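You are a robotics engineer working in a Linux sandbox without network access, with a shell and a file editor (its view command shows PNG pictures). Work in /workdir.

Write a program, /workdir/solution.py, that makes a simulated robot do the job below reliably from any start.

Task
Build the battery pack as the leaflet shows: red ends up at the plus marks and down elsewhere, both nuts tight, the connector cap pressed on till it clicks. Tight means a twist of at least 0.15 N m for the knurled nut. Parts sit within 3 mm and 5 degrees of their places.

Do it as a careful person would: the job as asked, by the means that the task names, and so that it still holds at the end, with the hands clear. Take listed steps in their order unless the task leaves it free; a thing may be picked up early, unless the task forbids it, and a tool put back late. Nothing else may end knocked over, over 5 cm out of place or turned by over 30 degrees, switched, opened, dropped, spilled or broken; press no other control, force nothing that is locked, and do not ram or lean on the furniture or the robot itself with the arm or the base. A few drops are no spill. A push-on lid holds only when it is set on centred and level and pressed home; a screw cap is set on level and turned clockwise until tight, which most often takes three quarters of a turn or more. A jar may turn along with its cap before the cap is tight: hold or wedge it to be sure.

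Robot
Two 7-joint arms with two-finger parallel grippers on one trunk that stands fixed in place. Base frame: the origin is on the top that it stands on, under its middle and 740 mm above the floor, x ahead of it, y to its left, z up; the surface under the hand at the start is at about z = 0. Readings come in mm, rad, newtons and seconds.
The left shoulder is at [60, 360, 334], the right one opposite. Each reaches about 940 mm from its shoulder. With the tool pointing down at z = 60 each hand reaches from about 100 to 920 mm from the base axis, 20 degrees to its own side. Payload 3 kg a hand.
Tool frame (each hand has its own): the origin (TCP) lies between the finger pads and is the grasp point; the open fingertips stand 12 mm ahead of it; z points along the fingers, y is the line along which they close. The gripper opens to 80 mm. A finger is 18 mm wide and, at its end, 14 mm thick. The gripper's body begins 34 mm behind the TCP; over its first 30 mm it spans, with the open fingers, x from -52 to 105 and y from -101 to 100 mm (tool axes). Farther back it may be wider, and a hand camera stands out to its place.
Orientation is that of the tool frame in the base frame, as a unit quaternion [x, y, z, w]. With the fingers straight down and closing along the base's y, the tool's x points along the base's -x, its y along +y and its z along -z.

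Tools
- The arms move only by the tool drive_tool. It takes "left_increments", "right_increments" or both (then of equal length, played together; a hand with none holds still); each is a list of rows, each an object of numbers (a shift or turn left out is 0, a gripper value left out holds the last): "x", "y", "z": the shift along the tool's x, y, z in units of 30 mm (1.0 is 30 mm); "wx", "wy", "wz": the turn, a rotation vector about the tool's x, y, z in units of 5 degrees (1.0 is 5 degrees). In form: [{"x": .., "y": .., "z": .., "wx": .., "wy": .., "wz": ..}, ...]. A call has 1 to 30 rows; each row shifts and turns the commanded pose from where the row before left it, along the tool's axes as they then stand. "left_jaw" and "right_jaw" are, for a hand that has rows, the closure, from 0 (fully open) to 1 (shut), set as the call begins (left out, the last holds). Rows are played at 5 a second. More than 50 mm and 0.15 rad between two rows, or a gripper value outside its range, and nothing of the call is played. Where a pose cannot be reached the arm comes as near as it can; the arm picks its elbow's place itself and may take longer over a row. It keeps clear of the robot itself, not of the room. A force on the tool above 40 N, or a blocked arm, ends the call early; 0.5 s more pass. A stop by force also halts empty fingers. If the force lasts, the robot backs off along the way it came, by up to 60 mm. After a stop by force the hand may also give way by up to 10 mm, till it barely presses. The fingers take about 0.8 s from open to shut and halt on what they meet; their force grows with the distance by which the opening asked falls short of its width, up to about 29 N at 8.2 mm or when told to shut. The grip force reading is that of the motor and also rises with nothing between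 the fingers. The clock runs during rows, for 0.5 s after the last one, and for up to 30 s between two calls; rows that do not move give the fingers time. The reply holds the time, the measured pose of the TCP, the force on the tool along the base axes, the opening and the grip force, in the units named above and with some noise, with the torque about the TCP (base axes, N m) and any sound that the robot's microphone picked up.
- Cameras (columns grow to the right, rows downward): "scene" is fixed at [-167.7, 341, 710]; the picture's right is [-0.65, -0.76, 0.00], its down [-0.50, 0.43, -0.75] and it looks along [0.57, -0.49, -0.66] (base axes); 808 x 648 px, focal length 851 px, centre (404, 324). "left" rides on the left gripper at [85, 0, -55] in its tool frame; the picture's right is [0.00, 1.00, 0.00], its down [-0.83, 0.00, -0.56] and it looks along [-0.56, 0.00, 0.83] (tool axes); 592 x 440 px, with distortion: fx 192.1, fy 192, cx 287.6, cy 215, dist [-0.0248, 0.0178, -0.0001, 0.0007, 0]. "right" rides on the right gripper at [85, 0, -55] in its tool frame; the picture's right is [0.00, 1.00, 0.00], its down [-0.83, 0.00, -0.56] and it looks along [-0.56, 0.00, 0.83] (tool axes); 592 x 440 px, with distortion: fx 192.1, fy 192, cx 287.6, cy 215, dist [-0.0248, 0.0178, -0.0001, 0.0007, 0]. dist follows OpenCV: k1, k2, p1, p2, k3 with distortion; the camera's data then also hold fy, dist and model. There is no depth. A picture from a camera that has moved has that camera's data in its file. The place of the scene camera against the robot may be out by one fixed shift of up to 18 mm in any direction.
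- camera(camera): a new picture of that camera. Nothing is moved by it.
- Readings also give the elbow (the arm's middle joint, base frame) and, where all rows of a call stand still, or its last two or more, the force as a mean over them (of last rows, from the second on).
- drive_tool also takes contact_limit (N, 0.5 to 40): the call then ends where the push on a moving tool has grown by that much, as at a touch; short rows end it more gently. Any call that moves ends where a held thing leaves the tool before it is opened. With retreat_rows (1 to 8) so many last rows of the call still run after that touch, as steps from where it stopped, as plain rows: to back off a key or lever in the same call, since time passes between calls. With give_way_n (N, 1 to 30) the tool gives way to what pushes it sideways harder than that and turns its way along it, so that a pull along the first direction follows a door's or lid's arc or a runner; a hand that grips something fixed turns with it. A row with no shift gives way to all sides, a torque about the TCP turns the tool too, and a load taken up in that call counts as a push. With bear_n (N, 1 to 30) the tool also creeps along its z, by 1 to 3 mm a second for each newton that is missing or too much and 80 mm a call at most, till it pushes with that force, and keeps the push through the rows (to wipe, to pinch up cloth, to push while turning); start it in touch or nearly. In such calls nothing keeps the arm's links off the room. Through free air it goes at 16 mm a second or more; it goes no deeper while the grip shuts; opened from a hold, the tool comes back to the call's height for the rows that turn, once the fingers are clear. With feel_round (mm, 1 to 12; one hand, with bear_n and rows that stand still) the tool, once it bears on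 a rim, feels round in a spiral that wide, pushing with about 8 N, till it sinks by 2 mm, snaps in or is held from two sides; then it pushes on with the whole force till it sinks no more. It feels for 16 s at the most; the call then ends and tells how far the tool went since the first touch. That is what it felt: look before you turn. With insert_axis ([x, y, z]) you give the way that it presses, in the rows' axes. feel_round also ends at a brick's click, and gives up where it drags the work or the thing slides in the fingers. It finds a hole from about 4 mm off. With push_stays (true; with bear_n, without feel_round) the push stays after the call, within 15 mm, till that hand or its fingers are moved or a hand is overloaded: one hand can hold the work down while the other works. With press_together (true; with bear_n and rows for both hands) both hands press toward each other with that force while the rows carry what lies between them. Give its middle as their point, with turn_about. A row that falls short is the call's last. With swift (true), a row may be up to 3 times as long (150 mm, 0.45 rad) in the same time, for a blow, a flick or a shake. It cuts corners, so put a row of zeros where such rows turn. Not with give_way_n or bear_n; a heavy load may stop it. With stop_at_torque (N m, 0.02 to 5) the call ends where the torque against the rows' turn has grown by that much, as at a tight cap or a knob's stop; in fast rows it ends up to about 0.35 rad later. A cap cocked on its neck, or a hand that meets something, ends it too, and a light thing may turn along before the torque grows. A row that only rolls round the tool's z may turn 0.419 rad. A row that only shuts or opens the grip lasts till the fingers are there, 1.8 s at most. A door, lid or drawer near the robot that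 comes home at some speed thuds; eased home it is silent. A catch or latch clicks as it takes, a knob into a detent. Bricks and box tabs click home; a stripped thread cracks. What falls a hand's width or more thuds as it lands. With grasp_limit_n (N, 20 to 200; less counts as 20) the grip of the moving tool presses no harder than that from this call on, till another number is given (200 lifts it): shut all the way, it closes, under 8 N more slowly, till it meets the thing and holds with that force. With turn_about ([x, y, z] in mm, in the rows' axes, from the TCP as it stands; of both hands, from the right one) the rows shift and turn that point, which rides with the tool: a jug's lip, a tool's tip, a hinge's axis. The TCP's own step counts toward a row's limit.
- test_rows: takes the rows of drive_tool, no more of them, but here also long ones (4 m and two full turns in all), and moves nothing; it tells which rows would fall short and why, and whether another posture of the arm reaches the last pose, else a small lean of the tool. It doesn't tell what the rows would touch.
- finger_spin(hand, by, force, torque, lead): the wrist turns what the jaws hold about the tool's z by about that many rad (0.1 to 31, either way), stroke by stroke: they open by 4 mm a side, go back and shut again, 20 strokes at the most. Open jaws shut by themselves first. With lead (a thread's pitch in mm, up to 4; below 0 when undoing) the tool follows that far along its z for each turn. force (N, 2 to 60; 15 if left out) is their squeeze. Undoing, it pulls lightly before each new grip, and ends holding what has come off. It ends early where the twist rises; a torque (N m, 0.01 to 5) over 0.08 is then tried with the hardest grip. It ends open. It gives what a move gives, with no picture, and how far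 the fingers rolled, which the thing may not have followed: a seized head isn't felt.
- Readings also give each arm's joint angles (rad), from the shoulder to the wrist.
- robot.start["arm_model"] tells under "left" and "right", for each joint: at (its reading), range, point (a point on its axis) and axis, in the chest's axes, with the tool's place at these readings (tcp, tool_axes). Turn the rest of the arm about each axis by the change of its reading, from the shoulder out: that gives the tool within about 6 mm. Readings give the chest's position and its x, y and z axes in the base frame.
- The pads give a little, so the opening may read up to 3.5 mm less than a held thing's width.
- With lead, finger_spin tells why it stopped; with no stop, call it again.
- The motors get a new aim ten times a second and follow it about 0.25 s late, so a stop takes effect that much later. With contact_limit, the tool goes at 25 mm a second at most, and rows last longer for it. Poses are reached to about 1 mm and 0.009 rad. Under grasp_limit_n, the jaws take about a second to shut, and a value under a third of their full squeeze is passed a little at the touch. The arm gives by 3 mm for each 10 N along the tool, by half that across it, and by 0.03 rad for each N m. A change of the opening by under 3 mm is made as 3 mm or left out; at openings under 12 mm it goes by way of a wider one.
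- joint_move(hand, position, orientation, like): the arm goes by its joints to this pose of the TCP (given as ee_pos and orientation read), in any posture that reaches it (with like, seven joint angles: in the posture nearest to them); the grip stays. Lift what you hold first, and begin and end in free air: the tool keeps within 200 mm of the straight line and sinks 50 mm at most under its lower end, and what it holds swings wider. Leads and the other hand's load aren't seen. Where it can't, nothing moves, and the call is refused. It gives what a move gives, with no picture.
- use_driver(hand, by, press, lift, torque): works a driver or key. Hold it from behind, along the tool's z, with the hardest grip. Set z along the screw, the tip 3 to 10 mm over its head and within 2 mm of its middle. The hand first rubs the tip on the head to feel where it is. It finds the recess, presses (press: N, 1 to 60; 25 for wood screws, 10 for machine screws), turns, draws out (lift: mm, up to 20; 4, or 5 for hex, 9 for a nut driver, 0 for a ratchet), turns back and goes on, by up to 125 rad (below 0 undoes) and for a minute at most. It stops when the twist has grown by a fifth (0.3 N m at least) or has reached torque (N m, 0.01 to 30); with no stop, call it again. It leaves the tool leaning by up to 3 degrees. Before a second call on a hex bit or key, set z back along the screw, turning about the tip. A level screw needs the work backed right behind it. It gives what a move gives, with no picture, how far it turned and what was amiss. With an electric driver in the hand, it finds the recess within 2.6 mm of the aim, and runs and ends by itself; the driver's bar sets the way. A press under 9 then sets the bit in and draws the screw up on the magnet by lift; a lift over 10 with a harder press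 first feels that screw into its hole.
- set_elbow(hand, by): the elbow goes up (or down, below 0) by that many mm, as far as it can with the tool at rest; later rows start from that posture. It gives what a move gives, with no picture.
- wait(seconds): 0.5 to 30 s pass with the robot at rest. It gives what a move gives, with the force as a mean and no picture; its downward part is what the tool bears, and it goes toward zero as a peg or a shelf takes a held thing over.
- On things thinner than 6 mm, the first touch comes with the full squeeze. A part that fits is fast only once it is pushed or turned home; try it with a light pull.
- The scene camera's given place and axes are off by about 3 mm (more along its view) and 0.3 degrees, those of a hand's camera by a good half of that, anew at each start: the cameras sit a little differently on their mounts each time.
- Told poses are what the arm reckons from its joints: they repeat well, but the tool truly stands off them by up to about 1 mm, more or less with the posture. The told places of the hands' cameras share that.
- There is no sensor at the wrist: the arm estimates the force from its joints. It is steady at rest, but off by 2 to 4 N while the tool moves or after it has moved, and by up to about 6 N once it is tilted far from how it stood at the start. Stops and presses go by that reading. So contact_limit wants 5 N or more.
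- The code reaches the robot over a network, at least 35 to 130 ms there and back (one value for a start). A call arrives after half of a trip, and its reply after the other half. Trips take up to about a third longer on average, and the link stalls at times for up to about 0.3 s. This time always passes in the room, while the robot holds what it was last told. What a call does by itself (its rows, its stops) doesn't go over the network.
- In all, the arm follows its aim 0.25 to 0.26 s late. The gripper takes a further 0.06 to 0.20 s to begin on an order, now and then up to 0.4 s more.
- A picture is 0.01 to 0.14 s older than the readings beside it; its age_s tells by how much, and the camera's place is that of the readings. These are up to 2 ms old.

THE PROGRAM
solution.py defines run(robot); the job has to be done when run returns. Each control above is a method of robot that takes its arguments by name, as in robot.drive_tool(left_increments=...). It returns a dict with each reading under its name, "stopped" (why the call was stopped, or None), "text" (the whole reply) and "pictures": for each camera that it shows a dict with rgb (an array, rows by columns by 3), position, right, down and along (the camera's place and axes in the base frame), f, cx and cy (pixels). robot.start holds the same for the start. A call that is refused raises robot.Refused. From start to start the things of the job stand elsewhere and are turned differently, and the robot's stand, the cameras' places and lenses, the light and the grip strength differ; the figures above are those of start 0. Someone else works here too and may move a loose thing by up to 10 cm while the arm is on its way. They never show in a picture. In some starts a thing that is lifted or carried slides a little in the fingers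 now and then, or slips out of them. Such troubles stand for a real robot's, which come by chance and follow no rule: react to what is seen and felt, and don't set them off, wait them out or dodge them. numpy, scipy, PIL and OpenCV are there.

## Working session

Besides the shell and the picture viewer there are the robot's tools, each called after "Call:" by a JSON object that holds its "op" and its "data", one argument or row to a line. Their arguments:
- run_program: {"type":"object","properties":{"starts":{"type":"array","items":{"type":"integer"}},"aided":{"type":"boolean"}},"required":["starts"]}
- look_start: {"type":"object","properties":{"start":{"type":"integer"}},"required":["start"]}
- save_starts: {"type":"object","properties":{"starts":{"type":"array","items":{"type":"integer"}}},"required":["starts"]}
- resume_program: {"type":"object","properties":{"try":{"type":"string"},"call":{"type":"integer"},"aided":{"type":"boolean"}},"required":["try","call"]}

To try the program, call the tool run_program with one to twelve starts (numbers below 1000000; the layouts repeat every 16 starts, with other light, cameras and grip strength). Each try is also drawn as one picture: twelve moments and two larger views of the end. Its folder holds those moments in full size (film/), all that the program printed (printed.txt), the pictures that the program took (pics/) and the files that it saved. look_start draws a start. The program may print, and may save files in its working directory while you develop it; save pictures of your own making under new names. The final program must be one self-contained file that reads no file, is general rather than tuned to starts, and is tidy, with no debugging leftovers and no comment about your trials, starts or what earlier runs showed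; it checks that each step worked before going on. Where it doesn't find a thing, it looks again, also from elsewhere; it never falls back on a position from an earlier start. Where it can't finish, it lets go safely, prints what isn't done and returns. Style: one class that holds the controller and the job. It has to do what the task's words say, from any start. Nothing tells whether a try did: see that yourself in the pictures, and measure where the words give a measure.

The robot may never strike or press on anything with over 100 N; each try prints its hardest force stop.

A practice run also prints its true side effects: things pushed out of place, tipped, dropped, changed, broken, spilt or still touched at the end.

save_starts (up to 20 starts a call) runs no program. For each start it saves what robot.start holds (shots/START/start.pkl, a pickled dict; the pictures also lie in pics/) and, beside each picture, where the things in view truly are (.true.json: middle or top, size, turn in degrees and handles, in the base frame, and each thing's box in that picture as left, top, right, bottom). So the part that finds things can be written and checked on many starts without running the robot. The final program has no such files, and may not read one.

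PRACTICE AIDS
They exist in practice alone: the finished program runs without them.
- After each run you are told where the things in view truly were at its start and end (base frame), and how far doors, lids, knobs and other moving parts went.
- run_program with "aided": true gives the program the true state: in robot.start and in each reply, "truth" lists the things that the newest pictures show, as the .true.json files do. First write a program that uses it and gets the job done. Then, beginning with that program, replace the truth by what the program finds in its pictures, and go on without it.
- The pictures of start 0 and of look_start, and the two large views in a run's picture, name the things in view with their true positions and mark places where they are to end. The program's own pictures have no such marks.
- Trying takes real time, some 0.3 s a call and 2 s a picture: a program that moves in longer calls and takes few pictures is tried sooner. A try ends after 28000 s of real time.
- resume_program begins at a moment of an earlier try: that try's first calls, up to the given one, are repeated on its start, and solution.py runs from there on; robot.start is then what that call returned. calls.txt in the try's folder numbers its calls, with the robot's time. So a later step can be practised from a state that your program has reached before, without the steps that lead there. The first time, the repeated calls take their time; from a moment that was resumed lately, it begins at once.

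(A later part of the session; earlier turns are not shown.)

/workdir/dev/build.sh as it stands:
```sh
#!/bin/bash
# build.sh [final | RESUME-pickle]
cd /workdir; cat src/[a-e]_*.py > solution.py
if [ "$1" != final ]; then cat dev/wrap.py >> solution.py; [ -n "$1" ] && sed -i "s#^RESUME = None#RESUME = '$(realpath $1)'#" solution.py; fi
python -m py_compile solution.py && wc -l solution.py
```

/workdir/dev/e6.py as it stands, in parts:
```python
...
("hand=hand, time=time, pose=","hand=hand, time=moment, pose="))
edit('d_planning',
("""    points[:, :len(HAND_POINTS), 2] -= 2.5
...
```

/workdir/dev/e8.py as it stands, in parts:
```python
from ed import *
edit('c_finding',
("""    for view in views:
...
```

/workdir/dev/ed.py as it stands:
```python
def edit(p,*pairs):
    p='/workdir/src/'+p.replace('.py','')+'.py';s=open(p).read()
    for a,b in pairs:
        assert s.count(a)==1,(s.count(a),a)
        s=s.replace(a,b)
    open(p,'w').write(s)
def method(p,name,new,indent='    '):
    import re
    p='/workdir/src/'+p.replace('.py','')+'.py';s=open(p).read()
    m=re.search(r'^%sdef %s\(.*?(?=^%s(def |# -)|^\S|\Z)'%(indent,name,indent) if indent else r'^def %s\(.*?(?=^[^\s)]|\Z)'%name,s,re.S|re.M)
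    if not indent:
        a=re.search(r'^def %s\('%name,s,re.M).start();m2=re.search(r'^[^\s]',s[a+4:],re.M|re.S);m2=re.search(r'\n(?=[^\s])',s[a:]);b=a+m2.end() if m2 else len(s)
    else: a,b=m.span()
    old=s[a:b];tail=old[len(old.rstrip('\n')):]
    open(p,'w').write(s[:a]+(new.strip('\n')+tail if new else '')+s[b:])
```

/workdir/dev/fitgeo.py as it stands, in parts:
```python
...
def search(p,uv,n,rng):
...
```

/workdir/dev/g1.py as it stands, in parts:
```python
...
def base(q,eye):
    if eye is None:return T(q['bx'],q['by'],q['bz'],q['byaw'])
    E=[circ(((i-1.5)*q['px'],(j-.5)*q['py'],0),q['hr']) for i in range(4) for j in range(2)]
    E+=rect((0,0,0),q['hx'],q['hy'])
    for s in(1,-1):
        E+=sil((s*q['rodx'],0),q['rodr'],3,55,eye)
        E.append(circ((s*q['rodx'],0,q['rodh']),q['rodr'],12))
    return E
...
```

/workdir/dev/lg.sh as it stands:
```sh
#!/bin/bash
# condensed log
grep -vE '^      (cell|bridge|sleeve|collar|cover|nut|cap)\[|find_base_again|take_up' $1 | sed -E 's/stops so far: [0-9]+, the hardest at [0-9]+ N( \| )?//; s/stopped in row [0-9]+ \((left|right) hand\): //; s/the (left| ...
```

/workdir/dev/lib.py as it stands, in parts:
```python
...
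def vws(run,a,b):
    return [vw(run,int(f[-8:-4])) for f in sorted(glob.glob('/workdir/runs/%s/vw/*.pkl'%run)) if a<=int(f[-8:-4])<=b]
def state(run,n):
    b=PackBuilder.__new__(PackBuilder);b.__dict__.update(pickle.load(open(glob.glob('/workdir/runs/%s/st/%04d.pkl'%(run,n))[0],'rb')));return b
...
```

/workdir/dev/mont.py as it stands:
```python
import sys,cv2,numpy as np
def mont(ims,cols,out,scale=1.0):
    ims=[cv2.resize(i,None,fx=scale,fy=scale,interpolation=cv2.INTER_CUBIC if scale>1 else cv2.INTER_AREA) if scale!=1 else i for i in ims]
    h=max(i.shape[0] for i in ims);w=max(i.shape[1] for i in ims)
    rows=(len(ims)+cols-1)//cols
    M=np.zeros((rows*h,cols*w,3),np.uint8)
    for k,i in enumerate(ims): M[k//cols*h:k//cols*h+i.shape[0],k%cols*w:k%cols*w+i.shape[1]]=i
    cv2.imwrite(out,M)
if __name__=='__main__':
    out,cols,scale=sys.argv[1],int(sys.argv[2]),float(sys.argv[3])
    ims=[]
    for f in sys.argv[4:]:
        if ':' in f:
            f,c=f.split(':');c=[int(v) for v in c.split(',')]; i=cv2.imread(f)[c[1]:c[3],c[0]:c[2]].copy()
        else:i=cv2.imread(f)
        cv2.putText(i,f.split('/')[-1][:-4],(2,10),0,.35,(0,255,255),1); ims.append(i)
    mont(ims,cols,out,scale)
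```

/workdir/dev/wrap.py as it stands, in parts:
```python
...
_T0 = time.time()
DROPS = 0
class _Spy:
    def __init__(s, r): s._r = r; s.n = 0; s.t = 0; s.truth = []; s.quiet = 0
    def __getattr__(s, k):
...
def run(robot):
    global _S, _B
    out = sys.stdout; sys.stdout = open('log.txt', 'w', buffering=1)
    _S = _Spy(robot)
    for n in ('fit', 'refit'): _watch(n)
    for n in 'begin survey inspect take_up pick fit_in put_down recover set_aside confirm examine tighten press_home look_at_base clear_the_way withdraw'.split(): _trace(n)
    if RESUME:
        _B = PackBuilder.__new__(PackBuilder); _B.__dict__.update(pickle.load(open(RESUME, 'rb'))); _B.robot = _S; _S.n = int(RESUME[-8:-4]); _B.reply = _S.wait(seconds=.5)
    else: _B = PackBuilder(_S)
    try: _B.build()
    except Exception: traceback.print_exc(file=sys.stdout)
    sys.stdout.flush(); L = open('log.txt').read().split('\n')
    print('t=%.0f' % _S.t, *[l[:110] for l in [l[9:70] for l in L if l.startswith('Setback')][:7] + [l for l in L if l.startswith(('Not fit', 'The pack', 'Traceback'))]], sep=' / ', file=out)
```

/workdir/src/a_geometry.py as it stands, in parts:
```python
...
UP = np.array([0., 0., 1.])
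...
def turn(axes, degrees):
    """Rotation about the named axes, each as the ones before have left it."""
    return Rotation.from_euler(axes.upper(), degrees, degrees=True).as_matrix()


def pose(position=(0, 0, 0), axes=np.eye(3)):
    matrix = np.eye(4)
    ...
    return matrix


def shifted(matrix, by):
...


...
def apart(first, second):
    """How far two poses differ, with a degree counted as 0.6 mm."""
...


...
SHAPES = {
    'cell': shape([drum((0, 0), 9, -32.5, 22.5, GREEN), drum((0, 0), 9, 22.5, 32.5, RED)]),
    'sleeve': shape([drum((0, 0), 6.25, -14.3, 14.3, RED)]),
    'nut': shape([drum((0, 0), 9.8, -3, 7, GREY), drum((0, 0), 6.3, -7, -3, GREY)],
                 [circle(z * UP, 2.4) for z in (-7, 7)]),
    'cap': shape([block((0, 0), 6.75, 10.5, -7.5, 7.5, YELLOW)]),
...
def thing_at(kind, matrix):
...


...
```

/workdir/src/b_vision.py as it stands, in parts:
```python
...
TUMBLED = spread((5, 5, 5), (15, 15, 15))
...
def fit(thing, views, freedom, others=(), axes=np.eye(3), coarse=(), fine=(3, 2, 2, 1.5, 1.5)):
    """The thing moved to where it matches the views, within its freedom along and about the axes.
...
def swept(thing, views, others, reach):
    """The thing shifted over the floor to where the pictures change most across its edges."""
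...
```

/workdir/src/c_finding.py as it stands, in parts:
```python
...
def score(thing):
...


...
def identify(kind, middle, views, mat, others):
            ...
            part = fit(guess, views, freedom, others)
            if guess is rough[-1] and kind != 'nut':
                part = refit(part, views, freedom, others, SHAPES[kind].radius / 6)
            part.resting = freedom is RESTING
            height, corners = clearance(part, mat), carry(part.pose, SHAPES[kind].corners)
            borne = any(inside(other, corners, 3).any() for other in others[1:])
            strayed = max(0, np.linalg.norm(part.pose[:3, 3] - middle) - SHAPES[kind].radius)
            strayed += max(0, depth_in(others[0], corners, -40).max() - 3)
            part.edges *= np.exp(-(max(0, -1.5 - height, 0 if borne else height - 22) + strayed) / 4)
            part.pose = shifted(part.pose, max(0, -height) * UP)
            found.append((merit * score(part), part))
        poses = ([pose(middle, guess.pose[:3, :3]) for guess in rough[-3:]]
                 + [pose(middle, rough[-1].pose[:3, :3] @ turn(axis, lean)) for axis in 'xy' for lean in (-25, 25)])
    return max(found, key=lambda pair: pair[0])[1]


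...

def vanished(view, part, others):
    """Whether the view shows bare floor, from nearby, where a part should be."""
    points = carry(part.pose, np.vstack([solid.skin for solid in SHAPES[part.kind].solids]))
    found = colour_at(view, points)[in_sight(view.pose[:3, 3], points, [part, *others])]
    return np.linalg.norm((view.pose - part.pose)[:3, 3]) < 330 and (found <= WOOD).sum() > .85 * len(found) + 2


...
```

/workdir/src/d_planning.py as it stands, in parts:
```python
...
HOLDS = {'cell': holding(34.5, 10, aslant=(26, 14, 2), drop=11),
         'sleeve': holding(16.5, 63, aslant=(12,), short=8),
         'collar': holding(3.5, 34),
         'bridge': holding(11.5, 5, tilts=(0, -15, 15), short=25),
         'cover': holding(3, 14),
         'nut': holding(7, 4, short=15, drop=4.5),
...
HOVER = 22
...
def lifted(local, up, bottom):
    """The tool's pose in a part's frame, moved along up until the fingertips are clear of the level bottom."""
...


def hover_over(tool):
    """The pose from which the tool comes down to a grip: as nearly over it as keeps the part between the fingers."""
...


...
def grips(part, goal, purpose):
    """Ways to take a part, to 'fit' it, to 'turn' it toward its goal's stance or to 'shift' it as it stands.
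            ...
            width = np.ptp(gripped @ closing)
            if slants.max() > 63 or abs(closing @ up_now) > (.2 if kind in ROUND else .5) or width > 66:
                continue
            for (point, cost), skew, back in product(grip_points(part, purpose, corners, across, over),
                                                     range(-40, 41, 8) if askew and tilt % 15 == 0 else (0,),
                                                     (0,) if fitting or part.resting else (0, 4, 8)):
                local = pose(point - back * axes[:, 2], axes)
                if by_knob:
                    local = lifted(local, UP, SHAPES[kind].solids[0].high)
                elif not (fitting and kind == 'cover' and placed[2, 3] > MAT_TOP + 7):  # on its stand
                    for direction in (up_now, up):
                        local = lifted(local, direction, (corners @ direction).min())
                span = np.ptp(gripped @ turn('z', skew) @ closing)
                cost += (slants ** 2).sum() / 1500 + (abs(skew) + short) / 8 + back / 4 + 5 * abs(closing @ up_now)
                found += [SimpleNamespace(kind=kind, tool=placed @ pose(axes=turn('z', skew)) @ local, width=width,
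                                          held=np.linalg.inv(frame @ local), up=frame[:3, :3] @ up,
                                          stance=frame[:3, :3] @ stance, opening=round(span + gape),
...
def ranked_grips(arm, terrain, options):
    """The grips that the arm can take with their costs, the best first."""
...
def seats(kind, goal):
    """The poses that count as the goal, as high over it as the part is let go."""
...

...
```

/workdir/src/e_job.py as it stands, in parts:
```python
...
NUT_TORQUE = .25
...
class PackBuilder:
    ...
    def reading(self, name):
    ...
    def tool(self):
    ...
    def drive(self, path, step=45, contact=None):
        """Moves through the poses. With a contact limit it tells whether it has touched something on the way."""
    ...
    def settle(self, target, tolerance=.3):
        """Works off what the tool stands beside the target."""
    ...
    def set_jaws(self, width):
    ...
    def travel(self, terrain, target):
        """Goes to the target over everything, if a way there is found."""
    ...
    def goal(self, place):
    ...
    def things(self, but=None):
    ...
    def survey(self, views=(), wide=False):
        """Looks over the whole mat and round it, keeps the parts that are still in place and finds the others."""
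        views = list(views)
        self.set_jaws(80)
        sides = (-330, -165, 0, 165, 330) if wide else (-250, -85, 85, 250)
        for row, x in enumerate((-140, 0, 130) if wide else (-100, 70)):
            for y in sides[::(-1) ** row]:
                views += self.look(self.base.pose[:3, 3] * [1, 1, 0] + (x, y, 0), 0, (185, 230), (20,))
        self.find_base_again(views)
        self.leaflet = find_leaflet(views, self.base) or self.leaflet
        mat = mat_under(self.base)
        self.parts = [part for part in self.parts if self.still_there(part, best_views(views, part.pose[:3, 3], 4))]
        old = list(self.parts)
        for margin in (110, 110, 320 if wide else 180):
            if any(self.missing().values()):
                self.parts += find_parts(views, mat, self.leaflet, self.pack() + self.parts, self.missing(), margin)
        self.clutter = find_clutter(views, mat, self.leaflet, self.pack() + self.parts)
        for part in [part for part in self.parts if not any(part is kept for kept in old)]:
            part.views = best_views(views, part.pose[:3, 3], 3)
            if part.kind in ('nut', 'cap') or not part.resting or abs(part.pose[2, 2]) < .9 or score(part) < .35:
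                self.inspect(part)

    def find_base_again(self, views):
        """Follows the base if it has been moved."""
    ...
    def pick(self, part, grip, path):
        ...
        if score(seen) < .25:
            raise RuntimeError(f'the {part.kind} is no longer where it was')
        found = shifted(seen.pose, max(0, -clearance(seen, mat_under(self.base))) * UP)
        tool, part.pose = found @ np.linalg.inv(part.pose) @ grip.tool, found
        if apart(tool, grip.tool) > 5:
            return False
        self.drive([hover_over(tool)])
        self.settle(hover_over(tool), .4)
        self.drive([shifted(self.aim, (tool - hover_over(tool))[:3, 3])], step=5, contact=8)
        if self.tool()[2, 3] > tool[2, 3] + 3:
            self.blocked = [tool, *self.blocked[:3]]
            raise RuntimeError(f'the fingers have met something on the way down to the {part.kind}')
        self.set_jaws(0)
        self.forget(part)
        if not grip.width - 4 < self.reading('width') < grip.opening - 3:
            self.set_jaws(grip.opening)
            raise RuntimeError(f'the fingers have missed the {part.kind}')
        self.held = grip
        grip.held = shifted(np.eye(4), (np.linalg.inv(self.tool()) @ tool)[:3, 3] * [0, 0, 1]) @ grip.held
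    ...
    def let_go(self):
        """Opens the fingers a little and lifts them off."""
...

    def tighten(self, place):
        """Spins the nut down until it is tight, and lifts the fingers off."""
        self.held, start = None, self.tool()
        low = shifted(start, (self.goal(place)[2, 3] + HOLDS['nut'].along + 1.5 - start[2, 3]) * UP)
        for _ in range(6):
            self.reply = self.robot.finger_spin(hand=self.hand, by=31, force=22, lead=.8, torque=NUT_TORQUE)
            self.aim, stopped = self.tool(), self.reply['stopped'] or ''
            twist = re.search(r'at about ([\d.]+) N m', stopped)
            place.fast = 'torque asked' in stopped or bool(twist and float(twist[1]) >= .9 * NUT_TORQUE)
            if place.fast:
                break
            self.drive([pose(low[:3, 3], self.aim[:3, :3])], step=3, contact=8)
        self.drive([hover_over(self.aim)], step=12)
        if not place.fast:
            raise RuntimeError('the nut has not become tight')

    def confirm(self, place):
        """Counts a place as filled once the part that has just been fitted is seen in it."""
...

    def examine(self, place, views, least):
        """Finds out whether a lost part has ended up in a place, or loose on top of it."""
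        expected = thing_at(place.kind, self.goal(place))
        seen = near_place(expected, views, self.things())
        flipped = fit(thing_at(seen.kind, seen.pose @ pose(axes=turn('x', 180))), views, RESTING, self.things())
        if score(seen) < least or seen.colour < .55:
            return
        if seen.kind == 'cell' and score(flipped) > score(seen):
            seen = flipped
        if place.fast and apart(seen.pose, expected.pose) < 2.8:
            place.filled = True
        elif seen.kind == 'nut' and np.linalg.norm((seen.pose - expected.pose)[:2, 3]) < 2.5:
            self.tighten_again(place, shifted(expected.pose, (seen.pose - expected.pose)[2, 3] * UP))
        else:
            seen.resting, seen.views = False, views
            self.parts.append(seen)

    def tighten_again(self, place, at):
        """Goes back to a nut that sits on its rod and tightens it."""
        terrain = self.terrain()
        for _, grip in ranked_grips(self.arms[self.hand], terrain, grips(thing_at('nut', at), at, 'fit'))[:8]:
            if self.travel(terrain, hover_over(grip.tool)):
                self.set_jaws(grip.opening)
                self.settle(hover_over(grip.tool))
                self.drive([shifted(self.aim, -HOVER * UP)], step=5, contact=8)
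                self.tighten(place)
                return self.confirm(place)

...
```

View /workdir/v/a.png

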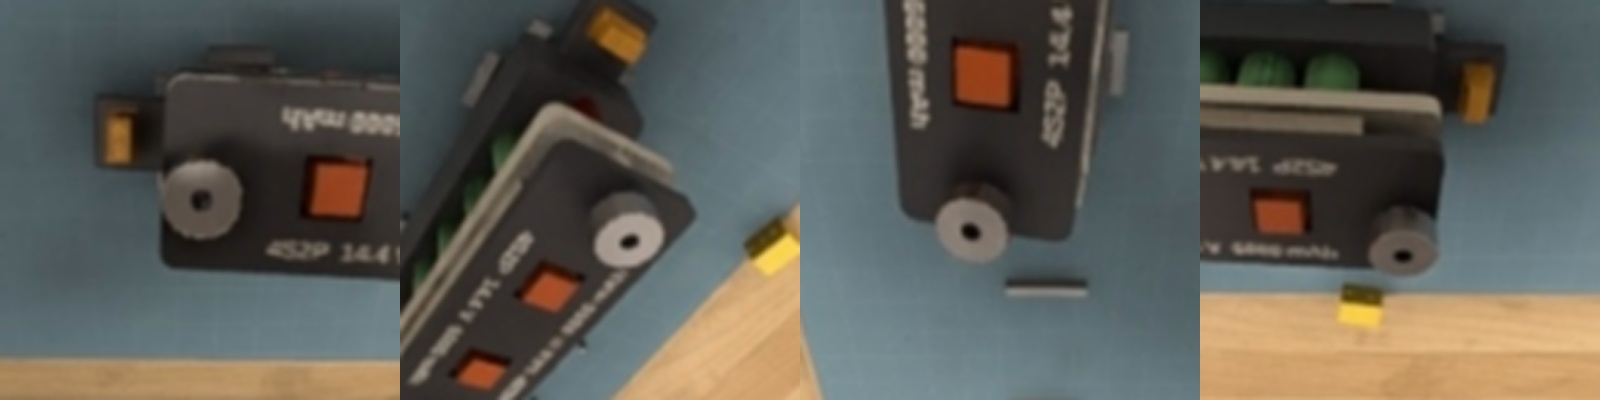

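```bash
cd /workdir; sed -n 705,724p runs/027_start14/calls.txt | cut -c1-200; cp solution.py dev/solution_027.py
cat > solution.py <<'E'
import numpy as np, cv2
def show(robot, tag):
    r = robot.camera(camera='scene')
    print(tag, r['time'], r['left_ee_pos'], r['left_width'], [(t['name'], t['centre'], t['tilt'], t['yaw']) for t in r['truth'] if any(k in t['name'] for k in ('nut', 'cover', 'base'))])
    cv2.imwrite('s_%s.png' % tag, r['pictures']['scene']['rgb'][:, :, ::-1])
    r = robot.camera(camera='left'); cv2.imwrite('l_%s.png' % tag, r['pictures']['left']['rgb'][:, :, ::-1])
    print([(t['name'], t['centre'], t['tilt'], t['yaw']) for t in r['truth'] if any(k in t['name'] for k in ('nut', 'cover', 'base'))])
def run(robot):
    print(robot.start['text'][-300:])
    show(robot, 'a')
E
```

```text
705 1230.4 s drive_tool
706 1231.6 s drive_tool
707 1231.8 s test_rows
708 1238.4 s drive_tool
709 1242.2 s drive_tool
710 1242.3 s camera
711 1244.2 s drive_tool
712 1245.2 s drive_tool
713 1246.2 s drive_tool
714 1247.2 s drive_tool
715 1248.2 s drive_tool
716 1249.7 s drive_tool
717 1312.4 s finger_spin
718 1313.4 s drive_tool
719 1330.6 s finger_spin
720 1331.7 s drive_tool
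721 1333.8 s finger_spin
722 1334.9 s drive_tool
723 1337.0 s finger_spin
724 1338.2 s drive_tool
```

Call:
{"op": "resume_program", "data": {
  "try": "runs/027_start14",
  "call": 718,
  "aided": true
}}

```text
start 14: the program crashed; ended at 1314 s after 1 calls; force stops 0; side effects: none; picture: runs/028_start14/film.png
truly, at the start (base frame, mm): lithium cell middle [362.0, 178.0, 47.0], turned -90.0 degrees; lithium cell middle [288.0, 7.0, 47.0], turned -98.0 degrees; lithium cell middle [483.0, 16.0, 33.0], turned 75.0 degrees; lithium cell middle [424.0, 132.0, 47.0], turned 120.0 degrees; lithium cell middle [362.0, 86.0, 47.0], turned -170.0 degrees; lithium cell middle [424.0, 86.0, 47.0], turned -100.0 degrees; lithium cell middle [457.0, -37.0, 47.0], turned -153.0 degrees; lithium cell middle [406.0, -97.0, 47.0], turned -54.0 degrees; rod sleeve middle [221.0, 222.0, 15.0], turned -54.0 degrees; contact bridge middle [225.0, -164.0, 22.0], turned 107.0 degrees; rod sleeve middle [399.0, 227.0, 15.0], turned -101.0 degrees; contact bridge middle [196.0, -295.0, 17.0], turned -129.0 degrees; cell collar middle [422.0, -290.0, 24.0], turned 78.0 degrees; pack cover middle [344.0, -272.0, 25.0], turned -90.0 degrees; knurled nut middle [238.0, 130.0, 21.0], turned -136.0 degrees; knurled nut middle [255.0, 82.0, 21.0], turned -11.0 degrees
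truly, at the end (base frame, mm): lithium cell middle [352.0, -82.0, 52.0], turned 75.0 degrees; lithium cell middle [352.0, -36.0, 52.0], turned 176.0 degrees; cell collar middle [340.0, -70.0, 80.0], turned 89.0 degrees; pack cover middle [340.0, -70.0, 93.0], turned -91.0 degrees; knurled nut middle [340.0, -10.0, 103.0], turned -58.0 degrees; cell holder middle [340.0, -84.0, 60.0], turned -90.0 degrees; battery kit board middle [340.0, -70.0, 13.0], turned -90.0 degrees; battery kit leaflet middle [608.0, -78.0, 133.0], turned -90.0 degrees; orange crew t-shirt middle [98.0, -650.0, 30.0], its own corners (two of the hem, then the upper outer ends) [[21.0, -629.0, 2.0], [87.0, -679.0, 5.0], [86.0, -736.0, 1.0], [43.0, -561.0, 1.0]], the middle of its top edge [197.0, -675.0, 9.0], 18% lying open; folded orange t-shirt middle [90.0, -1073.0, 31.0], turned -89.0 degrees; folded orange t-shirt middle [98.0, -1068.0, 10.0], turned -91.0 degrees
: 59.3
right_grasp_force: 0.1
right_joint angles: [0.19, -0.579, -1.297, 2.201, -0.578, 1.091, -0.017]
right_elbow: [-77.0, -467.0, 611.2]
left joints allow a turn about the tool's z of: [0.524, -3.84]
chest position: [-0.0, 0.1, 334.0]
chest axes: [[1.0, 0.0, 0.0], [0.0, 1.0, 0.0], [0.0, 0.0, 1.0]]
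Traceback (most recent call last):
  File "solution.py", line 10, in run
    show(robot, 'a')
    ~~~~^^^^^^^^^^^^
  File "solution.py", line 4, in show
    print(tag, r['time'], r['left_ee_pos'], r['left_width'], [(t['name'], t['centre'], t['tilt'], t['yaw']) for t in r['truth'] if any(k in t['name'] for k in ('nut', 'cover', 'base'))])
               ~^^^^^^^^
KeyError: 'time'
```

```bash
cd /workdir; cat > solution.py <<'E'
import numpy as np, cv2
def show(robot, tag):
    for cam in ('scene', 'left'):
        r = robot.camera(camera=cam)
        cv2.imwrite('%s_%s.png' % (cam, tag), r['pictures'][cam]['rgb'][:, :, ::-1])
        print(tag, [(t['name'], t['centre'], t['tilt']) for t in r['truth'] if any(k in t['name'] for k in ('nut', 'cover'))])
def st(r): print(r['left_ee_pos'], np.round(r['left_orientation'], 3), r['left_width'], r['left_ft_force'], r['left_ft_torque'], r['stopped'], r['left_joint angles'][6])
def run(robot):
    st(robot.start)
    show(robot, 'a')
    st(robot.finger_spin(hand='left', by=31, force=22, lead=.8, torque=.25))
    show(robot, 'b')
E
```

```text
(no output)
```

Call:
{"op": "resume_program", "data": {
  "try": "runs/027_start14",
  "call": 718,
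  "aided": true
}}

```text
start 14: the program ran to its end; ended at 1331 s after 5 calls; force stops 0; side effects: pk cover is still touched; picture: runs/029_start14/film.png
truly, at the start (base frame, mm): lithium cell middle [362.0, 178.0, 47.0], turned -90.0 degrees; lithium cell middle [288.0, 7.0, 47.0], turned -98.0 degrees; lithium cell middle [483.0, 16.0, 33.0], turned 75.0 degrees; lithium cell middle [424.0, 132.0, 47.0], turned 120.0 degrees; lithium cell middle [362.0, 86.0, 47.0], turned -170.0 degrees; lithium cell middle [424.0, 86.0, 47.0], turned -100.0 degrees; lithium cell middle [457.0, -37.0, 47.0], turned -153.0 degrees; lithium cell middle [406.0, -97.0, 47.0], turned -54.0 degrees; rod sleeve middle [221.0, 222.0, 15.0], turned -54.0 degrees; contact bridge middle [225.0, -164.0, 22.0], turned 107.0 degrees; rod sleeve middle [399.0, 227.0, 15.0], turned -101.0 degrees; contact bridge middle [196.0, -295.0, 17.0], turned -129.0 degrees; cell collar middle [422.0, -290.0, 24.0], turned 78.0 degrees; pack cover middle [344.0, -272.0, 25.0], turned -90.0 degrees; knurled nut middle [238.0, 130.0, 21.0], turned -136.0 degrees; knurled nut middle [255.0, 82.0, 21.0], turned -11.0 degrees
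truly, at the end (base frame, mm): lithium cell middle [346.0, -83.0, 58.0], turned 73.0 degrees; lithium cell middle [345.0, -106.0, 58.0], turned 118.0 degrees; lithium cell middle [347.0, -60.0, 58.0], turned -172.0 degrees; lithium cell middle [348.0, -37.0, 58.0], turned 174.0 degrees; rod sleeve middle [338.0, -11.0, 60.0], turned 7.0 degrees; contact bridge middle [329.0, -48.0, 95.0], turned 87.0 degrees; rod sleeve middle [332.0, -131.0, 60.0], turned -89.0 degrees; contact bridge middle [327.0, -93.0, 95.0], turned 177.0 degrees; cell collar middle [330.0, -71.0, 84.0], turned 87.0 degrees; pack cover middle [328.0, -71.0, 96.0], turned -93.0 degrees; knurled nut middle [323.0, -130.0, 109.0], turned -8.0 degrees; knurled nut middle [328.0, -11.0, 106.0], turned -60.0 degrees; cell holder middle [333.0, -85.0, 64.0], turned -92.0 degrees; battery kit board middle [340.0, -70.0, 13.0], turned -90.0 degrees; battery kit leaflet middle [608.0, -78.0, 133.0], turned -90.0 degrees; orange crew t-shirt middle [98.0, -650.0, 30.0], its own corners (two of the hem, then the upper outer ends) [[21.0, -629.0, 2.0], [87.0, -679.0, 5.0], [86.0, -736.0, 1.0], [43.0, -561.0, 1.0]], the middle of its top edge [197.0, -675.0, 9.0], 18% lying open
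[339.9, -128.7, 111.4] [ 0.917 -0.4    0.003  0.005] 31.5 [-0.3, 0.4, -1.4] [0.11, -0.21, -0.1] None -3.271
a [('pack cover', [340.0, -70.0, 93.0], 0), ('knurled nut', [340.0, -130.0, 106.0], 0), ('knurled nut', [340.0, -10.0, 103.0], 0)]
a [('pack cover', [340.0, -70.0, 93.0], 0), ('knurled nut', [340.0, -130.0, 106.0], 0), ('knurled nut', [340.0, -10.0, 103.0], 0)]
[342.3, -125.5, 117.3] [0.965 0.262 0.001 0.003] 0.0 [-0.4, 0.3, -1.7] [0.22, -0.17, -0.18] the grip shut on nothing -2.068
b [('pack cover', [328.0, -71.0, 96.0], 11), ('knurled nut', [323.0, -130.0, 109.0], 11), ('knurled nut', [328.0, -11.0, 106.0], 11)]
b [('pack cover', [328.0, -71.0, 96.0], 11), ('knurled nut', [323.0, -130.0, 109.0], 11), ('knurled nut', [328.0, -11.0, 106.0], 11)]
```

```bash
cd /workdir; cat > solution.py <<'E'
import numpy as np, cv2
def show(robot, tag):
    r = robot.camera(camera='left')
    print(tag, [(t['centre'], t['tilt']) for t in r['truth'] if any(k in t['name'] for k in ('nut', 'cover'))])
def st(r): print(r['time'], r['left_ee_pos'], r['left_width'], r['left_ft_force'], r['left_ft_torque'], r['left_joint angles'][6], [l for l in r['text'].split('\n') if l.startswith(('fingers', 'stro', 'stop', 'left joints'))])
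def run(robot):
    st(robot.start)
    for i in range(3):
        r = robot.finger_spin(hand='left', by=31, lead=.8, torque=.25); st(r)
        show(robot, 'b')
        if r['stopped']: break
E
sed -n 716,720p runs/027_start14/calls.txt; ls runs/029_start14
```

```text
716 1249.7 s drive_tool
717 1312.4 s finger_spin
718 1313.4 s drive_tool
719 1330.6 s finger_spin
720 1331.7 s drive_tool
calls.txt
film
film.png
left_a.png
left_b.png
pics
printed.txt
scene_a.png
scene_b.png
solution.py
```

Call:
{"op": "resume_program", "data": {
  "try": "runs/027_start14",
  "call": 718,
  "aided": true
}}

```text
start 14: the program ran to its end; ended at 1331 s after 2 calls; force stops 0; side effects: pk nut0 is still touched; picture: runs/030_start14/film.png
truly, at the start (base frame, mm): lithium cell middle [362.0, 178.0, 47.0], turned -90.0 degrees; lithium cell middle [288.0, 7.0, 47.0], turned -98.0 degrees; lithium cell middle [483.0, 16.0, 33.0], turned 75.0 degrees; lithium cell middle [424.0, 132.0, 47.0], turned 120.0 degrees; lithium cell middle [362.0, 86.0, 47.0], turned -170.0 degrees; lithium cell middle [424.0, 86.0, 47.0], turned -100.0 degrees; lithium cell middle [457.0, -37.0, 47.0], turned -153.0 degrees; lithium cell middle [406.0, -97.0, 47.0], turned -54.0 degrees; rod sleeve middle [221.0, 222.0, 15.0], turned -54.0 degrees; contact bridge middle [225.0, -164.0, 22.0], turned 107.0 degrees; rod sleeve middle [399.0, 227.0, 15.0], turned -101.0 degrees; contact bridge middle [196.0, -295.0, 17.0], turned -129.0 degrees; cell collar middle [422.0, -290.0, 24.0], turned 78.0 degrees; pack cover middle [344.0, -272.0, 25.0], turned -90.0 degrees; knurled nut middle [238.0, 130.0, 21.0], turned -136.0 degrees; knurled nut middle [255.0, 82.0, 21.0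], turned -11.0 degrees
truly, at the end (base frame, mm): lithium cell middle [346.0, -83.0, 58.0], turned 73.0 degrees; lithium cell middle [345.0, -106.0, 58.0], turned 118.0 degrees; lithium cell middle [347.0, -60.0, 58.0], turned -172.0 degrees; lithium cell middle [348.0, -37.0, 58.0], turned 174.0 degrees; rod sleeve middle [338.0, -11.0, 60.0], turned 7.0 degrees; contact bridge middle [329.0, -47.0, 95.0], turned 87.0 degrees; rod sleeve middle [332.0, -131.0, 60.0], turned -89.0 degrees; contact bridge middle [326.0, -94.0, 95.0], turned 177.0 degrees; cell collar middle [330.0, -71.0, 84.0], turned 87.0 degrees; pack cover middle [327.0, -71.0, 96.0], turned -93.0 degrees; knurled nut middle [323.0, -130.0, 109.0], turned -21.0 degrees; knurled nut middle [328.0, -11.0, 106.0], turned -60.0 degrees; cell holder middle [333.0, -85.0, 64.0], turned -92.0 degrees; battery kit board middle [340.0, -70.0, 13.0], turned -90.0 degrees; battery kit leaflet middle [608.0, -78.0, 133.0], turned -90.0 degrees; orange crew t-shirt middle [98.0, -650.0, 30.0], its own corners (two of the hem, then the upper outer ends) [[21.0, -629.0, 2.0], [87.0, -679.0, 5.0], [86.0, -736.0, 1.0], [43.0, -561.0, 1.0]], the middle of its top edge [197.0, -675.0, 9.0], 18% lying open
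1313.4 [339.9, -128.7, 111.4] 31.5 [-0.3, 0.4, -1.4] [0.11, -0.21, -0.1] -3.271 ["left joints allow a turn about the tool's z of: [0.524, -3.84]"]
1330.6 [341.9, -125.3, 117.4] 0.0 [1.4, -0.4, -0.8] [0.26, -0.17, -0.25] -2.068 ['fingers rolled: 0.0', 'strokes: 0', 'stopped: the grip shut on nothing']
b [([327.0, -71.0, 96.0], 11), ([323.0, -130.0, 109.0], 11), ([328.0, -11.0, 106.0], 11)]
```

```bash
cd /workdir; cat > solution.py <<'E'
import numpy as np, cv2
def show(robot, tag):
    r = robot.camera(camera='left'); cv2.imwrite('l_%s.png' % tag, r['pictures']['left']['rgb'][:, :, ::-1])
    print(tag, [(t['centre'], t['tilt'], t['yaw']) for t in r['truth'] if any(k in t['name'] for k in ('nut', 'cover'))])
def st(r): print(r['time'], r['left_ee_pos'], r['left_width'], r['left_ft_force'], r['left_ft_torque'], r['left_joint angles'][6], [l for l in r['text'].split('\n') if l.startswith(('fingers', 'stro', 'stop'))])
def run(robot):
    for i, by in enumerate((.2, .3, 1, 3, 3)):
        r = robot.finger_spin(hand='left', by=by, lead=.8, torque=.25); st(r)
        show(robot, str(i))
        if r['stopped']: break
E
```

```text
(no output)
```

Call:
{"op": "resume_program", "data": {
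  "try": "runs/027_start14",
  "call": 718,
  "aided": true
}}

```text
start 14: the program ran to its end; ended at 1389 s after 10 calls; force stops 0; side effects: none; picture: runs/031_start14/film.png
truly, at the start (base frame, mm): lithium cell middle [362.0, 178.0, 47.0], turned -90.0 degrees; lithium cell middle [288.0, 7.0, 47.0], turned -98.0 degrees; lithium cell middle [483.0, 16.0, 33.0], turned 75.0 degrees; lithium cell middle [424.0, 132.0, 47.0], turned 120.0 degrees; lithium cell middle [362.0, 86.0, 47.0], turned -170.0 degrees; lithium cell middle [424.0, 86.0, 47.0], turned -100.0 degrees; lithium cell middle [457.0, -37.0, 47.0], turned -153.0 degrees; lithium cell middle [406.0, -97.0, 47.0], turned -54.0 degrees; rod sleeve middle [221.0, 222.0, 15.0], turned -54.0 degrees; contact bridge middle [225.0, -164.0, 22.0], turned 107.0 degrees; rod sleeve middle [399.0, 227.0, 15.0], turned -101.0 degrees; contact bridge middle [196.0, -295.0, 17.0], turned -129.0 degrees; cell collar middle [422.0, -290.0, 24.0], turned 78.0 degrees; pack cover middle [344.0, -272.0, 25.0], turned -90.0 degrees; knurled nut middle [238.0, 130.0, 21.0], turned -136.0 degrees; knurled nut middle [255.0, 82.0, 21.0], turned -11.0 degrees
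truly, at the end (base frame, mm): lithium cell middle [352.0, -82.0, 52.0], turned 75.0 degrees; lithium cell middle [352.0, -104.0, 52.0], turned 120.0 degrees; lithium cell middle [352.0, -58.0, 52.0], turned -170.0 degrees; lithium cell middle [352.0, -36.0, 52.0], turned 176.0 degrees; contact bridge middle [341.0, -47.0, 92.0], turned 90.0 degrees; contact bridge middle [340.0, -93.0, 92.0], turned 180.0 degrees; cell collar middle [340.0, -70.0, 80.0], turned 90.0 degrees; pack cover middle [340.0, -70.0, 93.0], turned -90.0 degrees; knurled nut middle [340.0, -130.0, 105.0], turned 25.0 degrees; knurled nut middle [340.0, -10.0, 103.0], turned -57.0 degrees; cell holder middle [340.0, -85.0, 60.0], turned -90.0 degrees; battery kit board middle [340.0, -70.0, 13.0], turned -90.0 degrees; battery kit leaflet middle [608.0, -78.0, 133.0], turned -90.0 degrees; orange crew t-shirt middle [98.0, -650.0, 30.0], its own corners (two of the hem, then the upper outer ends) [[21.0, -629.0, 2.0], [87.0, -679.0, 5.0], [86.0, -736.0, 1.0], [43.0, -561.0, 1.0]], the middle of its top edge [197.0, -675.0, 9.0], 18% lying open; folded orange t-shirt middle [90.0, -1073.0, 31.0], turned -89.0 degrees; folded orange t-shirt middle [98.0, -1068.0, 10.0], turned -91.0 degrees
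1324.9 [339.1, -129.9, 114.5] 31.5 [-1.3, -0.5, -1.6] [0.18, -0.29, -0.27] -2.601 ['fingers rolled: 0.209', 'strokes: 1']
0 [([340.0, -70.0, 93.0], 0, -91.0), ([340.0, -129.0, 106.0], 0, 83.0), ([340.0, -9.0, 103.0], 0, -57.0)]
1330.5 [339.2, -129.3, 114.2] 31.5 [-0.6, 0.2, -0.7] [0.11, -0.4, -0.13] -2.887 ['fingers rolled: 0.297', 'strokes: 1']
1 [([340.0, -70.0, 93.0], 0, -91.0), ([340.0, -130.0, 106.0], 0, 66.0), ([340.0, -10.0, 103.0], 0, -57.0)]
1343.9 [340.6, -130.0, 114.3] 31.3 [-0.8, 0.1, -0.8] [0.27, -0.22, -0.23] -2.841 ['fingers rolled: 0.995', 'strokes: 2']
2 [([340.0, -70.0, 93.0], 0, -91.0), ([340.0, -130.0, 106.0], 0, 9.0), ([340.0, -10.0, 103.0], 0, -57.0)]
1366.1 [340.3, -130.3, 113.8] 31.3 [0.4, -1.0, -0.2] [0.3, -0.21, -0.2] -2.745 ['fingers rolled: 3.002', 'strokes: 3']
3 [([340.0, -70.0, 93.0], 0, -91.0), ([340.0, -130.0, 105.0], 0, -163.0), ([340.0, -10.0, 103.0], 0, -57.0)]
1388.9 [340.9, -130.2, 113.9] 31.3 [-0.1, -0.7, -1.4] [0.1, -0.03, -0.15] -2.637 ['fingers rolled: 3.002', 'strokes: 3']
4 [([340.0, -70.0, 93.0], 0, -90.0), ([340.0, -130.0, 105.0], 0, 25.0), ([340.0, -10.0, 103.0], 0, -57.0)]
```

```bash
cd /workdir/dev; cat > p40.py <<'E'
from ed import *
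method('e_job','tighten','''
    def tighten(self, place):
        """Spins the nut down until it is tight, and lifts the fingers off."""
        self.held, level = None, self.goal(place)[2, 3] + HOLDS['nut'].along
        for _ in range(5):
            self.reply = self.robot.finger_spin(hand=self.hand, by=31, lead=.8, torque=NUT_TORQUE)
            self.aim, stopped = self.tool(), self.reply['stopped'] or ''
            twist = re.search(r'at about ([\\d.]+) N m', stopped)
            place.fast = 'torque asked' in stopped or bool(twist and float(twist[1]) >= .9 * NUT_TORQUE)
            if place.fast or 'nothing' in stopped or self.aim[2, 3] > level + 6:
                break
        if self.reading('width') < 25:
            self.set_jaws(32)
        self.drive([hover_over(self.aim)], step=12)
        if not place.fast:
            raise RuntimeError('the nut has not become tight')
''')
method('e_job','sink','''
    def reaches(self, target, contact):
        """Goes gently to the target and tells whether it gets there. A touch counts once it is felt twice."""
        for _ in range(3):
            before = self.tool()
            if not self.drive([target], step=5, contact=contact):
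                return True
            if np.linalg.norm((self.tool() - before)[:3, 3]) < 2:
                break
        return np.linalg.norm((self.tool() - target)[:3, 3]) < 3

    def sink(self, target):
        """Goes down to the target, among the things."""
        if not self.reaches(target, 12):
            raise RuntimeError(f'the {self.hand} hand has met something on its way down')
''')
edit('e_job',("""        self.drive([shifted(self.aim, (tool - hover_over(tool))[:3, 3])], step=5, contact=8)
        if self.tool()[2, 3] > tool[2, 3] + 3:
""","""        self.reaches(shifted(self.aim, (tool - hover_over(tool))[:3, 3]), 8)
        if self.tool()[2, 3] > tool[2, 3] + 3:
"""),
("""                self.drive([shifted(self.aim, -HOVER * UP)], step=5, contact=8)
                self.tighten(place)""","""                self.sink(shifted(self.aim, -HOVER * UP))
                self.tighten(place)"""),
("""            self.find_base_again(views)
            for place in step:
""","""            if step[0].kind == 'nut':
                self.keep_upright(views)
            self.find_base_again(views)
            for place in step:
"""),
("""    def examine(self, place, views, least):""",'''    def keep_upright(self, views):
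        """Sets the pack back by its cover if spinning a nut has left it leaning on the rim of its nest."""
        seat = self.steps[-3][0]
        cover = leaning_cover(self.base, seat.pose, views)
        if not cover:
            return
        terrain = self.terrain([self.leaflet, *self.parts])
        for _, grip in ranked_grips(self.arms[self.hand], terrain, grips(cover, self.goal(seat), 'fit'))[:8]:
            upright = min((goal @ np.linalg.inv(grip.held) for goal in seats('cover', self.goal(seat))),
                          key=lambda tool: apart(tool, grip.tool))
            if self.travel(self.terrain(), shifted(hover_over(grip.tool), 20 * UP)):
                self.set_jaws(80)
                self.sink(grip.tool)
                self.set_jaws(0)
                self.drive([shifted(self.aim, 8 * UP), shifted(upright, 14 * UP)], step=4)
                self.settle(shifted(upright, 14 * UP))
                self.drive([shifted(self.aim, -14 * UP)], step=2, contact=15)
                self.let_go()
                break
        raise RuntimeError('the pack was leaning')

    def examine(self, place, views, least):'''))
edit('d_planning',("local = lifted(local, UP, SHAPES[kind].solids[0].high)","local = lifted(local, UP, SHAPES[kind].solids[0].high + 1.5)"))
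edit('c_finding',("""            part.edges *= np.exp(-(max(0, -1.5 - height, 0 if borne else height - 22) + strayed) / 4)
""","""            afloat = min(height - 22, 1.5 if borne else np.inf)
            part.edges *= np.exp(-(max(0, -1.5 - height, afloat) + strayed) / 4)
"""),
("""def vanished(view, part, others):""",'''def leaning_cover(base, seat, views):
    """The fitted cover if the views show that the pack has tipped over one of its long lower edges, or else None."""
    fits = []
    for lean in (0, -6, 6, -12, 12):
        edge = np.array([0, -26 * np.sign(lean), -26])
        start = thing_at('cover', base.pose @ pose(edge, turn('x', lean)) @ pose(-edge) @ seat)
        fits.append(fit(swept(start, views, (), 6 * bool(lean)), views, TUMBLED, fine=(5, 4, 3, 2, 2, 1.5)))
    cover = max(fits, key=score)
    leans = cover.pose[2, 2] < np.cos(np.radians(4)) and apart(cover.pose, base.pose @ seat) > 4
    return cover if leans and score(cover) > .3 else None


def vanished(view, part, others):'''))
E
python p40.py; cat > t33.py <<'E'
from lib import *
for run,a,b in (('027_start14',729,746),('027_start1',570,598),('027_start4',780,804),('026_start8',700,721)):
    n=max(int(f[-8:-4]) for f in glob.glob('/workdir/runs/%s/st/*.pkl'%run) if int(f[-8:-4])<a);B=state(run,n);V=vws(run,a,b)[-4:]
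    seat=B.steps[-3][0].pose
    for lean in (0,-6,6,-12,12):
        edge = np.array([0, -26 * np.sign(lean), -26]);start = thing_at('cover', B.base.pose @ pose(edge, turn('x', lean)) @ pose(-edge) @ seat)
        f=fit(swept(start, V, (), 6 * bool(lean)), V, TUMBLED, fine=(5, 4, 3, 2, 2, 1.5));print(run,len(V),lean,start.pose[:3,3],f.pose[:3,3],f.pose[:3,2],'%.2f'%score(f))
    print(leaning_cover(B.base,seat,V) is not None)
E
OMP_NUM_THREADS=1 python t33.py; ls /workdir/runs/027_start14/st | tr '\n' ' '
```

```text
027_start14 4 0 [341.37 -69.25  92.83] [340.88 -70.11  94.08] [-0.03 -0.04  1.  ] 0.24
027_start14 4 -6 [349.72 -69.27  95.12] [343.65 -71.33  96.44] [ 0.17 -0.01  0.99] 0.24
027_start14 4 6 [333.02 -69.24  95.12] [329.09 -70.73  96.12] [-0.14  0.    0.99] 0.42
027_start14 4 -12 [358.26 -69.29  96.52] [352.42 -71.16  97.4 ] [ 0.18 -0.01  0.98] 0.18
027_start14 4 12 [324.48 -69.23  96.52] [328.45 -70.8   96.08] [-0.19  0.01  0.98] 0.51
True
027_start1 4 0 [340.97 -70.29  92.89] [340.82 -70.49  92.62] [0. 0. 1.] 0.45
027_start1 4 -6 [349.32 -70.26  95.16] [344.6  -70.55  94.  ] [0.2  0.   0.98] 0.29
027_start1 4 6 [332.62 -70.31  95.18] [340.05 -70.63  93.79] [-0.14  0.    0.99] 0.36
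027_start1 4 -12 [357.86 -70.24  96.56] [351.5  -70.33  96.85] [ 0.23 -0.01  0.97] 0.20
027_start1 4 12 [324.08 -70.34  96.6 ] [329.91 -70.21  96.9 ] [-0.23 -0.01  0.97] 0.21
False
027_start4 4 0 [ 340.13 -121.13   92.85] [ 340.04 -120.83   92.94] [ 0.02 -0.    1.  ] 0.47
027_start4 4 -6 [ 348.48 -121.19   95.13] [ 340.89 -120.74   93.76] [0.08 0.   1.  ] 0.37
027_start4 4 6 [ 331.79 -121.07   95.15] [ 339.36 -120.66   93.55] [-0.1  -0.01  1.  ] 0.35
027_start4 4 -12 [ 357.03 -121.25   96.52] [ 350.63 -120.8    96.22] [ 0.15 -0.01  0.99] 0.25
027_start4 4 12 [ 323.25 -121.02   96.56] [ 329.35 -120.56   96.62] [-0.16 -0.    0.99] 0.26
False
026_start8 4 0 [340.32 -69.56  92.81] [340.17 -69.4   92.85] [-0.  0.  1.] 0.51
026_start8 4 -6 [348.66 -69.54  95.1 ] [341.31 -69.55  93.57] [ 0.08 -0.    1.  ] 0.41
026_start8 4 6 [331.97 -69.57  95.1 ] [339.08 -69.62  93.33] [-0.09 -0.01  1.  ] 0.39
026_start8 4 -12 [357.2  -69.52  96.5 ] [350.74 -69.46  95.74] [0.27 0.   0.96] 0.25
026_start8 4 12 [323.43 -69.59  96.5 ] [329.79 -69.07  96.38] [-0.17 -0.01  0.98] 0.25
False
0099.pkl 0128.pkl 0153.pkl 0178.pkl 0204.pkl 0225.pkl 0251.pkl 0280.pkl 0316.pkl 0396.pkl 0417.pkl 0450.pkl 0479.pkl 0514.pkl 0553.pkl 0597.pkl 0619.pkl 0644.pkl 0664.pkl 0694.pkl 0777.pkl 0796.pkl 0823.pkl 0872.pkl 0920.pkl 0965.pkl 1016.pkl 1064.pkl 1071.pkl 1114.pkl 1156.pkl 
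```

```bash
cd /workdir/dev; python - <<'E'
from ed import *
edit('c_finding',("    leans = cover.pose[2, 2] < np.cos(np.radians(4)) and apart(cover.pose, base.pose @ seat) > 4\n",
"    leans = cover.pose[2, 2] < np.cos(np.radians(4)) and np.linalg.norm((cover.pose - base.pose @ seat)[:3, 3]) > 4\n"))
s=open('wrap.py').read()
s=s.replace("_B.reply = _S.wait(seconds=.5)\n","_B.reply = _S.wait(seconds=.5); exec(HOOK)\n").replace("DROPS = 0\n","DROPS = 0\nHOOK = ''\n")
s=s.replace("press_home look_at_base","press_home keep_upright look_at_base")
s=s.replace("def run(robot):\n    global _S, _B","""def _upset():
    f = _B.advance; c = []
    def g(u): c.append(1); return f(u or len(c) == 1)
    _B.advance = g
def run(robot):
    global _S, _B""")
open('wrap.py','w').write(s)
E
cd /workdir; dev/build.sh runs/027_start14/st/0694.pkl; sed -i "s/^HOOK = ''/HOOK = '_B.parts = [p for p in _B.parts if p.kind != \"nut\"]; _upset()'/" solution.py; grep -n "^HOOK" solution.py
```

```text
1979 solution.py
1873:HOOK = '_B.parts = [p for p in _B.parts if p.kind != "nut"]; _upset()'
```

Call:
{"op": "resume_program", "data": {
  "try": "runs/027_start14",
  "call": 719,
  "aided": true
}}

```text
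start 14: the program ran to its end; ended at 1542 s after 87 calls; force stops 0; side effects: none; picture: runs/032_start14/film.png
truly, at the start (base frame, mm): lithium cell middle [362.0, 178.0, 47.0], turned -90.0 degrees; lithium cell middle [288.0, 7.0, 47.0], turned -98.0 degrees; lithium cell middle [483.0, 16.0, 33.0], turned 75.0 degrees; lithium cell middle [424.0, 132.0, 47.0], turned 120.0 degrees; lithium cell middle [362.0, 86.0, 47.0], turned -170.0 degrees; lithium cell middle [424.0, 86.0, 47.0], turned -100.0 degrees; lithium cell middle [457.0, -37.0, 47.0], turned -153.0 degrees; lithium cell middle [406.0, -97.0, 47.0], turned -54.0 degrees; rod sleeve middle [221.0, 222.0, 15.0], turned -54.0 degrees; contact bridge middle [225.0, -164.0, 22.0], turned 107.0 degrees; rod sleeve middle [399.0, 227.0, 15.0], turned -101.0 degrees; contact bridge middle [196.0, -295.0, 17.0], turned -129.0 degrees; cell collar middle [422.0, -290.0, 24.0], turned 78.0 degrees; pack cover middle [344.0, -272.0, 25.0], turned -90.0 degrees; knurled nut middle [238.0, 130.0, 21.0], turned -136.0 degrees; knurled nut middle [255.0, 82.0, 21.0], turned -11.0 degrees
truly, at the end (base frame, mm): lithium cell middle [351.0, -81.0, 52.0], turned 76.0 degrees; lithium cell middle [351.0, -104.0, 52.0], turned 120.0 degrees; lithium cell middle [351.0, -58.0, 52.0], turned -170.0 degrees; lithium cell middle [351.0, -35.0, 52.0], turned 177.0 degrees; contact bridge middle [340.0, -46.0, 92.0], turned 90.0 degrees; rod sleeve middle [340.0, -130.0, 55.0], turned -88.0 degrees; contact bridge middle [339.0, -93.0, 92.0], turned 180.0 degrees; cell collar middle [340.0, -70.0, 80.0], turned 90.0 degrees; pack cover middle [339.0, -70.0, 93.0], turned -91.0 degrees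; knurled nut middle [339.0, -130.0, 103.0], turned -129.0 degrees; knurled nut middle [340.0, -10.0, 103.0], turned -57.0 degrees; connector cap middle [214.0, -111.0, 22.0], turned -10.0 degrees; battery kit leaflet middle [608.0, -78.0, 133.0], turned -90.0 degrees; cell holder middle [339.0, -84.0, 60.0], turned -90.0 degrees; battery kit board middle [340.0, -70.0, 13.0], turned -90.0 degrees; orange crew t-shirt middle [98.0, -650.0, 30.0], its own corners (two of the hem, then the upper outer ends) [[21.0, -629.0, 2.0], [87.0, -679.0, 5.0], [86.0, -736.0, 1.0], [43.0, -561.0, 1.0]], the middle of its top edge [197.0, -675.0, 9.0], 18% lying open
t=1542 / the pack was leaning / Traceback (most recent call last):
```

```bash
cd /workdir; dev/lg.sh runs/032_start14/log.txt | head -60; tail -12 runs/032_start14/log.txt
```

```text
[695 1332s left] recover
[695 1332s left] withdraw
[712 1359s left] keep_upright 
 drive_ [341.3 -68.6 103.7] F [0.6, -1.0, -5.5] w 51.0 touch
Setback: the pack was leaning
[726 1380s left] recover
[726 1380s left] withdraw
[743 1406s left] keep_upright 
[743 1406s left] examine nut[60. 0. 62.5] 0.45
 near_place nut s0.74 e0.78 d[-0.2 0 2.4 -0.1 1.4 0. ] true-est [-0.7 -0.2 -0.2]
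[752 1422s left] tighten nut[60. 0. 62.5]
 finger [339.9 -129.6 111. ] F [0.2, 1.1, -1.3] w 30.9 fingers rolled: 19.199 | strokes: 7
 finger [339.7 -129.7 111.6] F [-0.9, 0.4, -1.1] w 30.9 fingers rolled: 3.84 | strokes: 4 | stopped: the twist at the wrist rose to the torque asked for
[755 1520s left] confirm nut[60. 0. 62.5]
 confirm.fit nut e0.75 c0.91 s0.70 d[-0.7 0.9 0 0 0. 0. ] true-est [-1.2 -1.1 0.2]
[756 1520s left] survey 
 base [340.8 -70.3 40.3 0. 0. -90.1] missing {} clutter 47811
Traceback (most recent call last):
 File "solution.py", line 1976, in run
 try: _B.build()
 ~~~~~~~~^^
 File "solution.py", line 1853, in build
 self.advance(upset)
 ~~~~~~~~~~~~^^^^^^^
 File "solution.py", line 1965, in g
 def g(u): c.append(1); return f(u or len(c) == 1)
 ~^^^^^^^^^^^^^^^^^^
 File "solution.py", line 1832, in advance
 if not self.clear_the_way():
 ~~~~~~~~~~~~~~~~~~^^
 File "solution.py", line 1927, in g
 if name == 'clear_the_way': _save(s)
 ~~~~~^^^
 File "solution.py", line 1938, in _save
 pickle.dump(d, open('st/%04d.pkl' % _S.n, 'wb'))
 ~~~~~~~~~~~^^^^^^^^^^^^^^^^^^^^^^^^^^^^^^^^^^^^^
AttributeError: Can't get local object '_upset.<locals>.g'
    def g(u): c.append(1); return f(u or len(c) == 1)
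                                  ~^^^^^^^^^^^^^^^^^^
  File "solution.py", line 1832, in advance
    if not self.clear_the_way():
           ~~~~~~~~~~~~~~~~~~^^
  File "solution.py", line 1927, in g
    if name == 'clear_the_way': _save(s)
                                ~~~~~^^^
  File "solution.py", line 1938, in _save
    pickle.dump(d, open('st/%04d.pkl' % _S.n, 'wb'))
    ~~~~~~~~~~~^^^^^^^^^^^^^^^^^^^^^^^^^^^^^^^^^^^^^
AttributeError: Can't get local object '_upset.<locals>.g'
```

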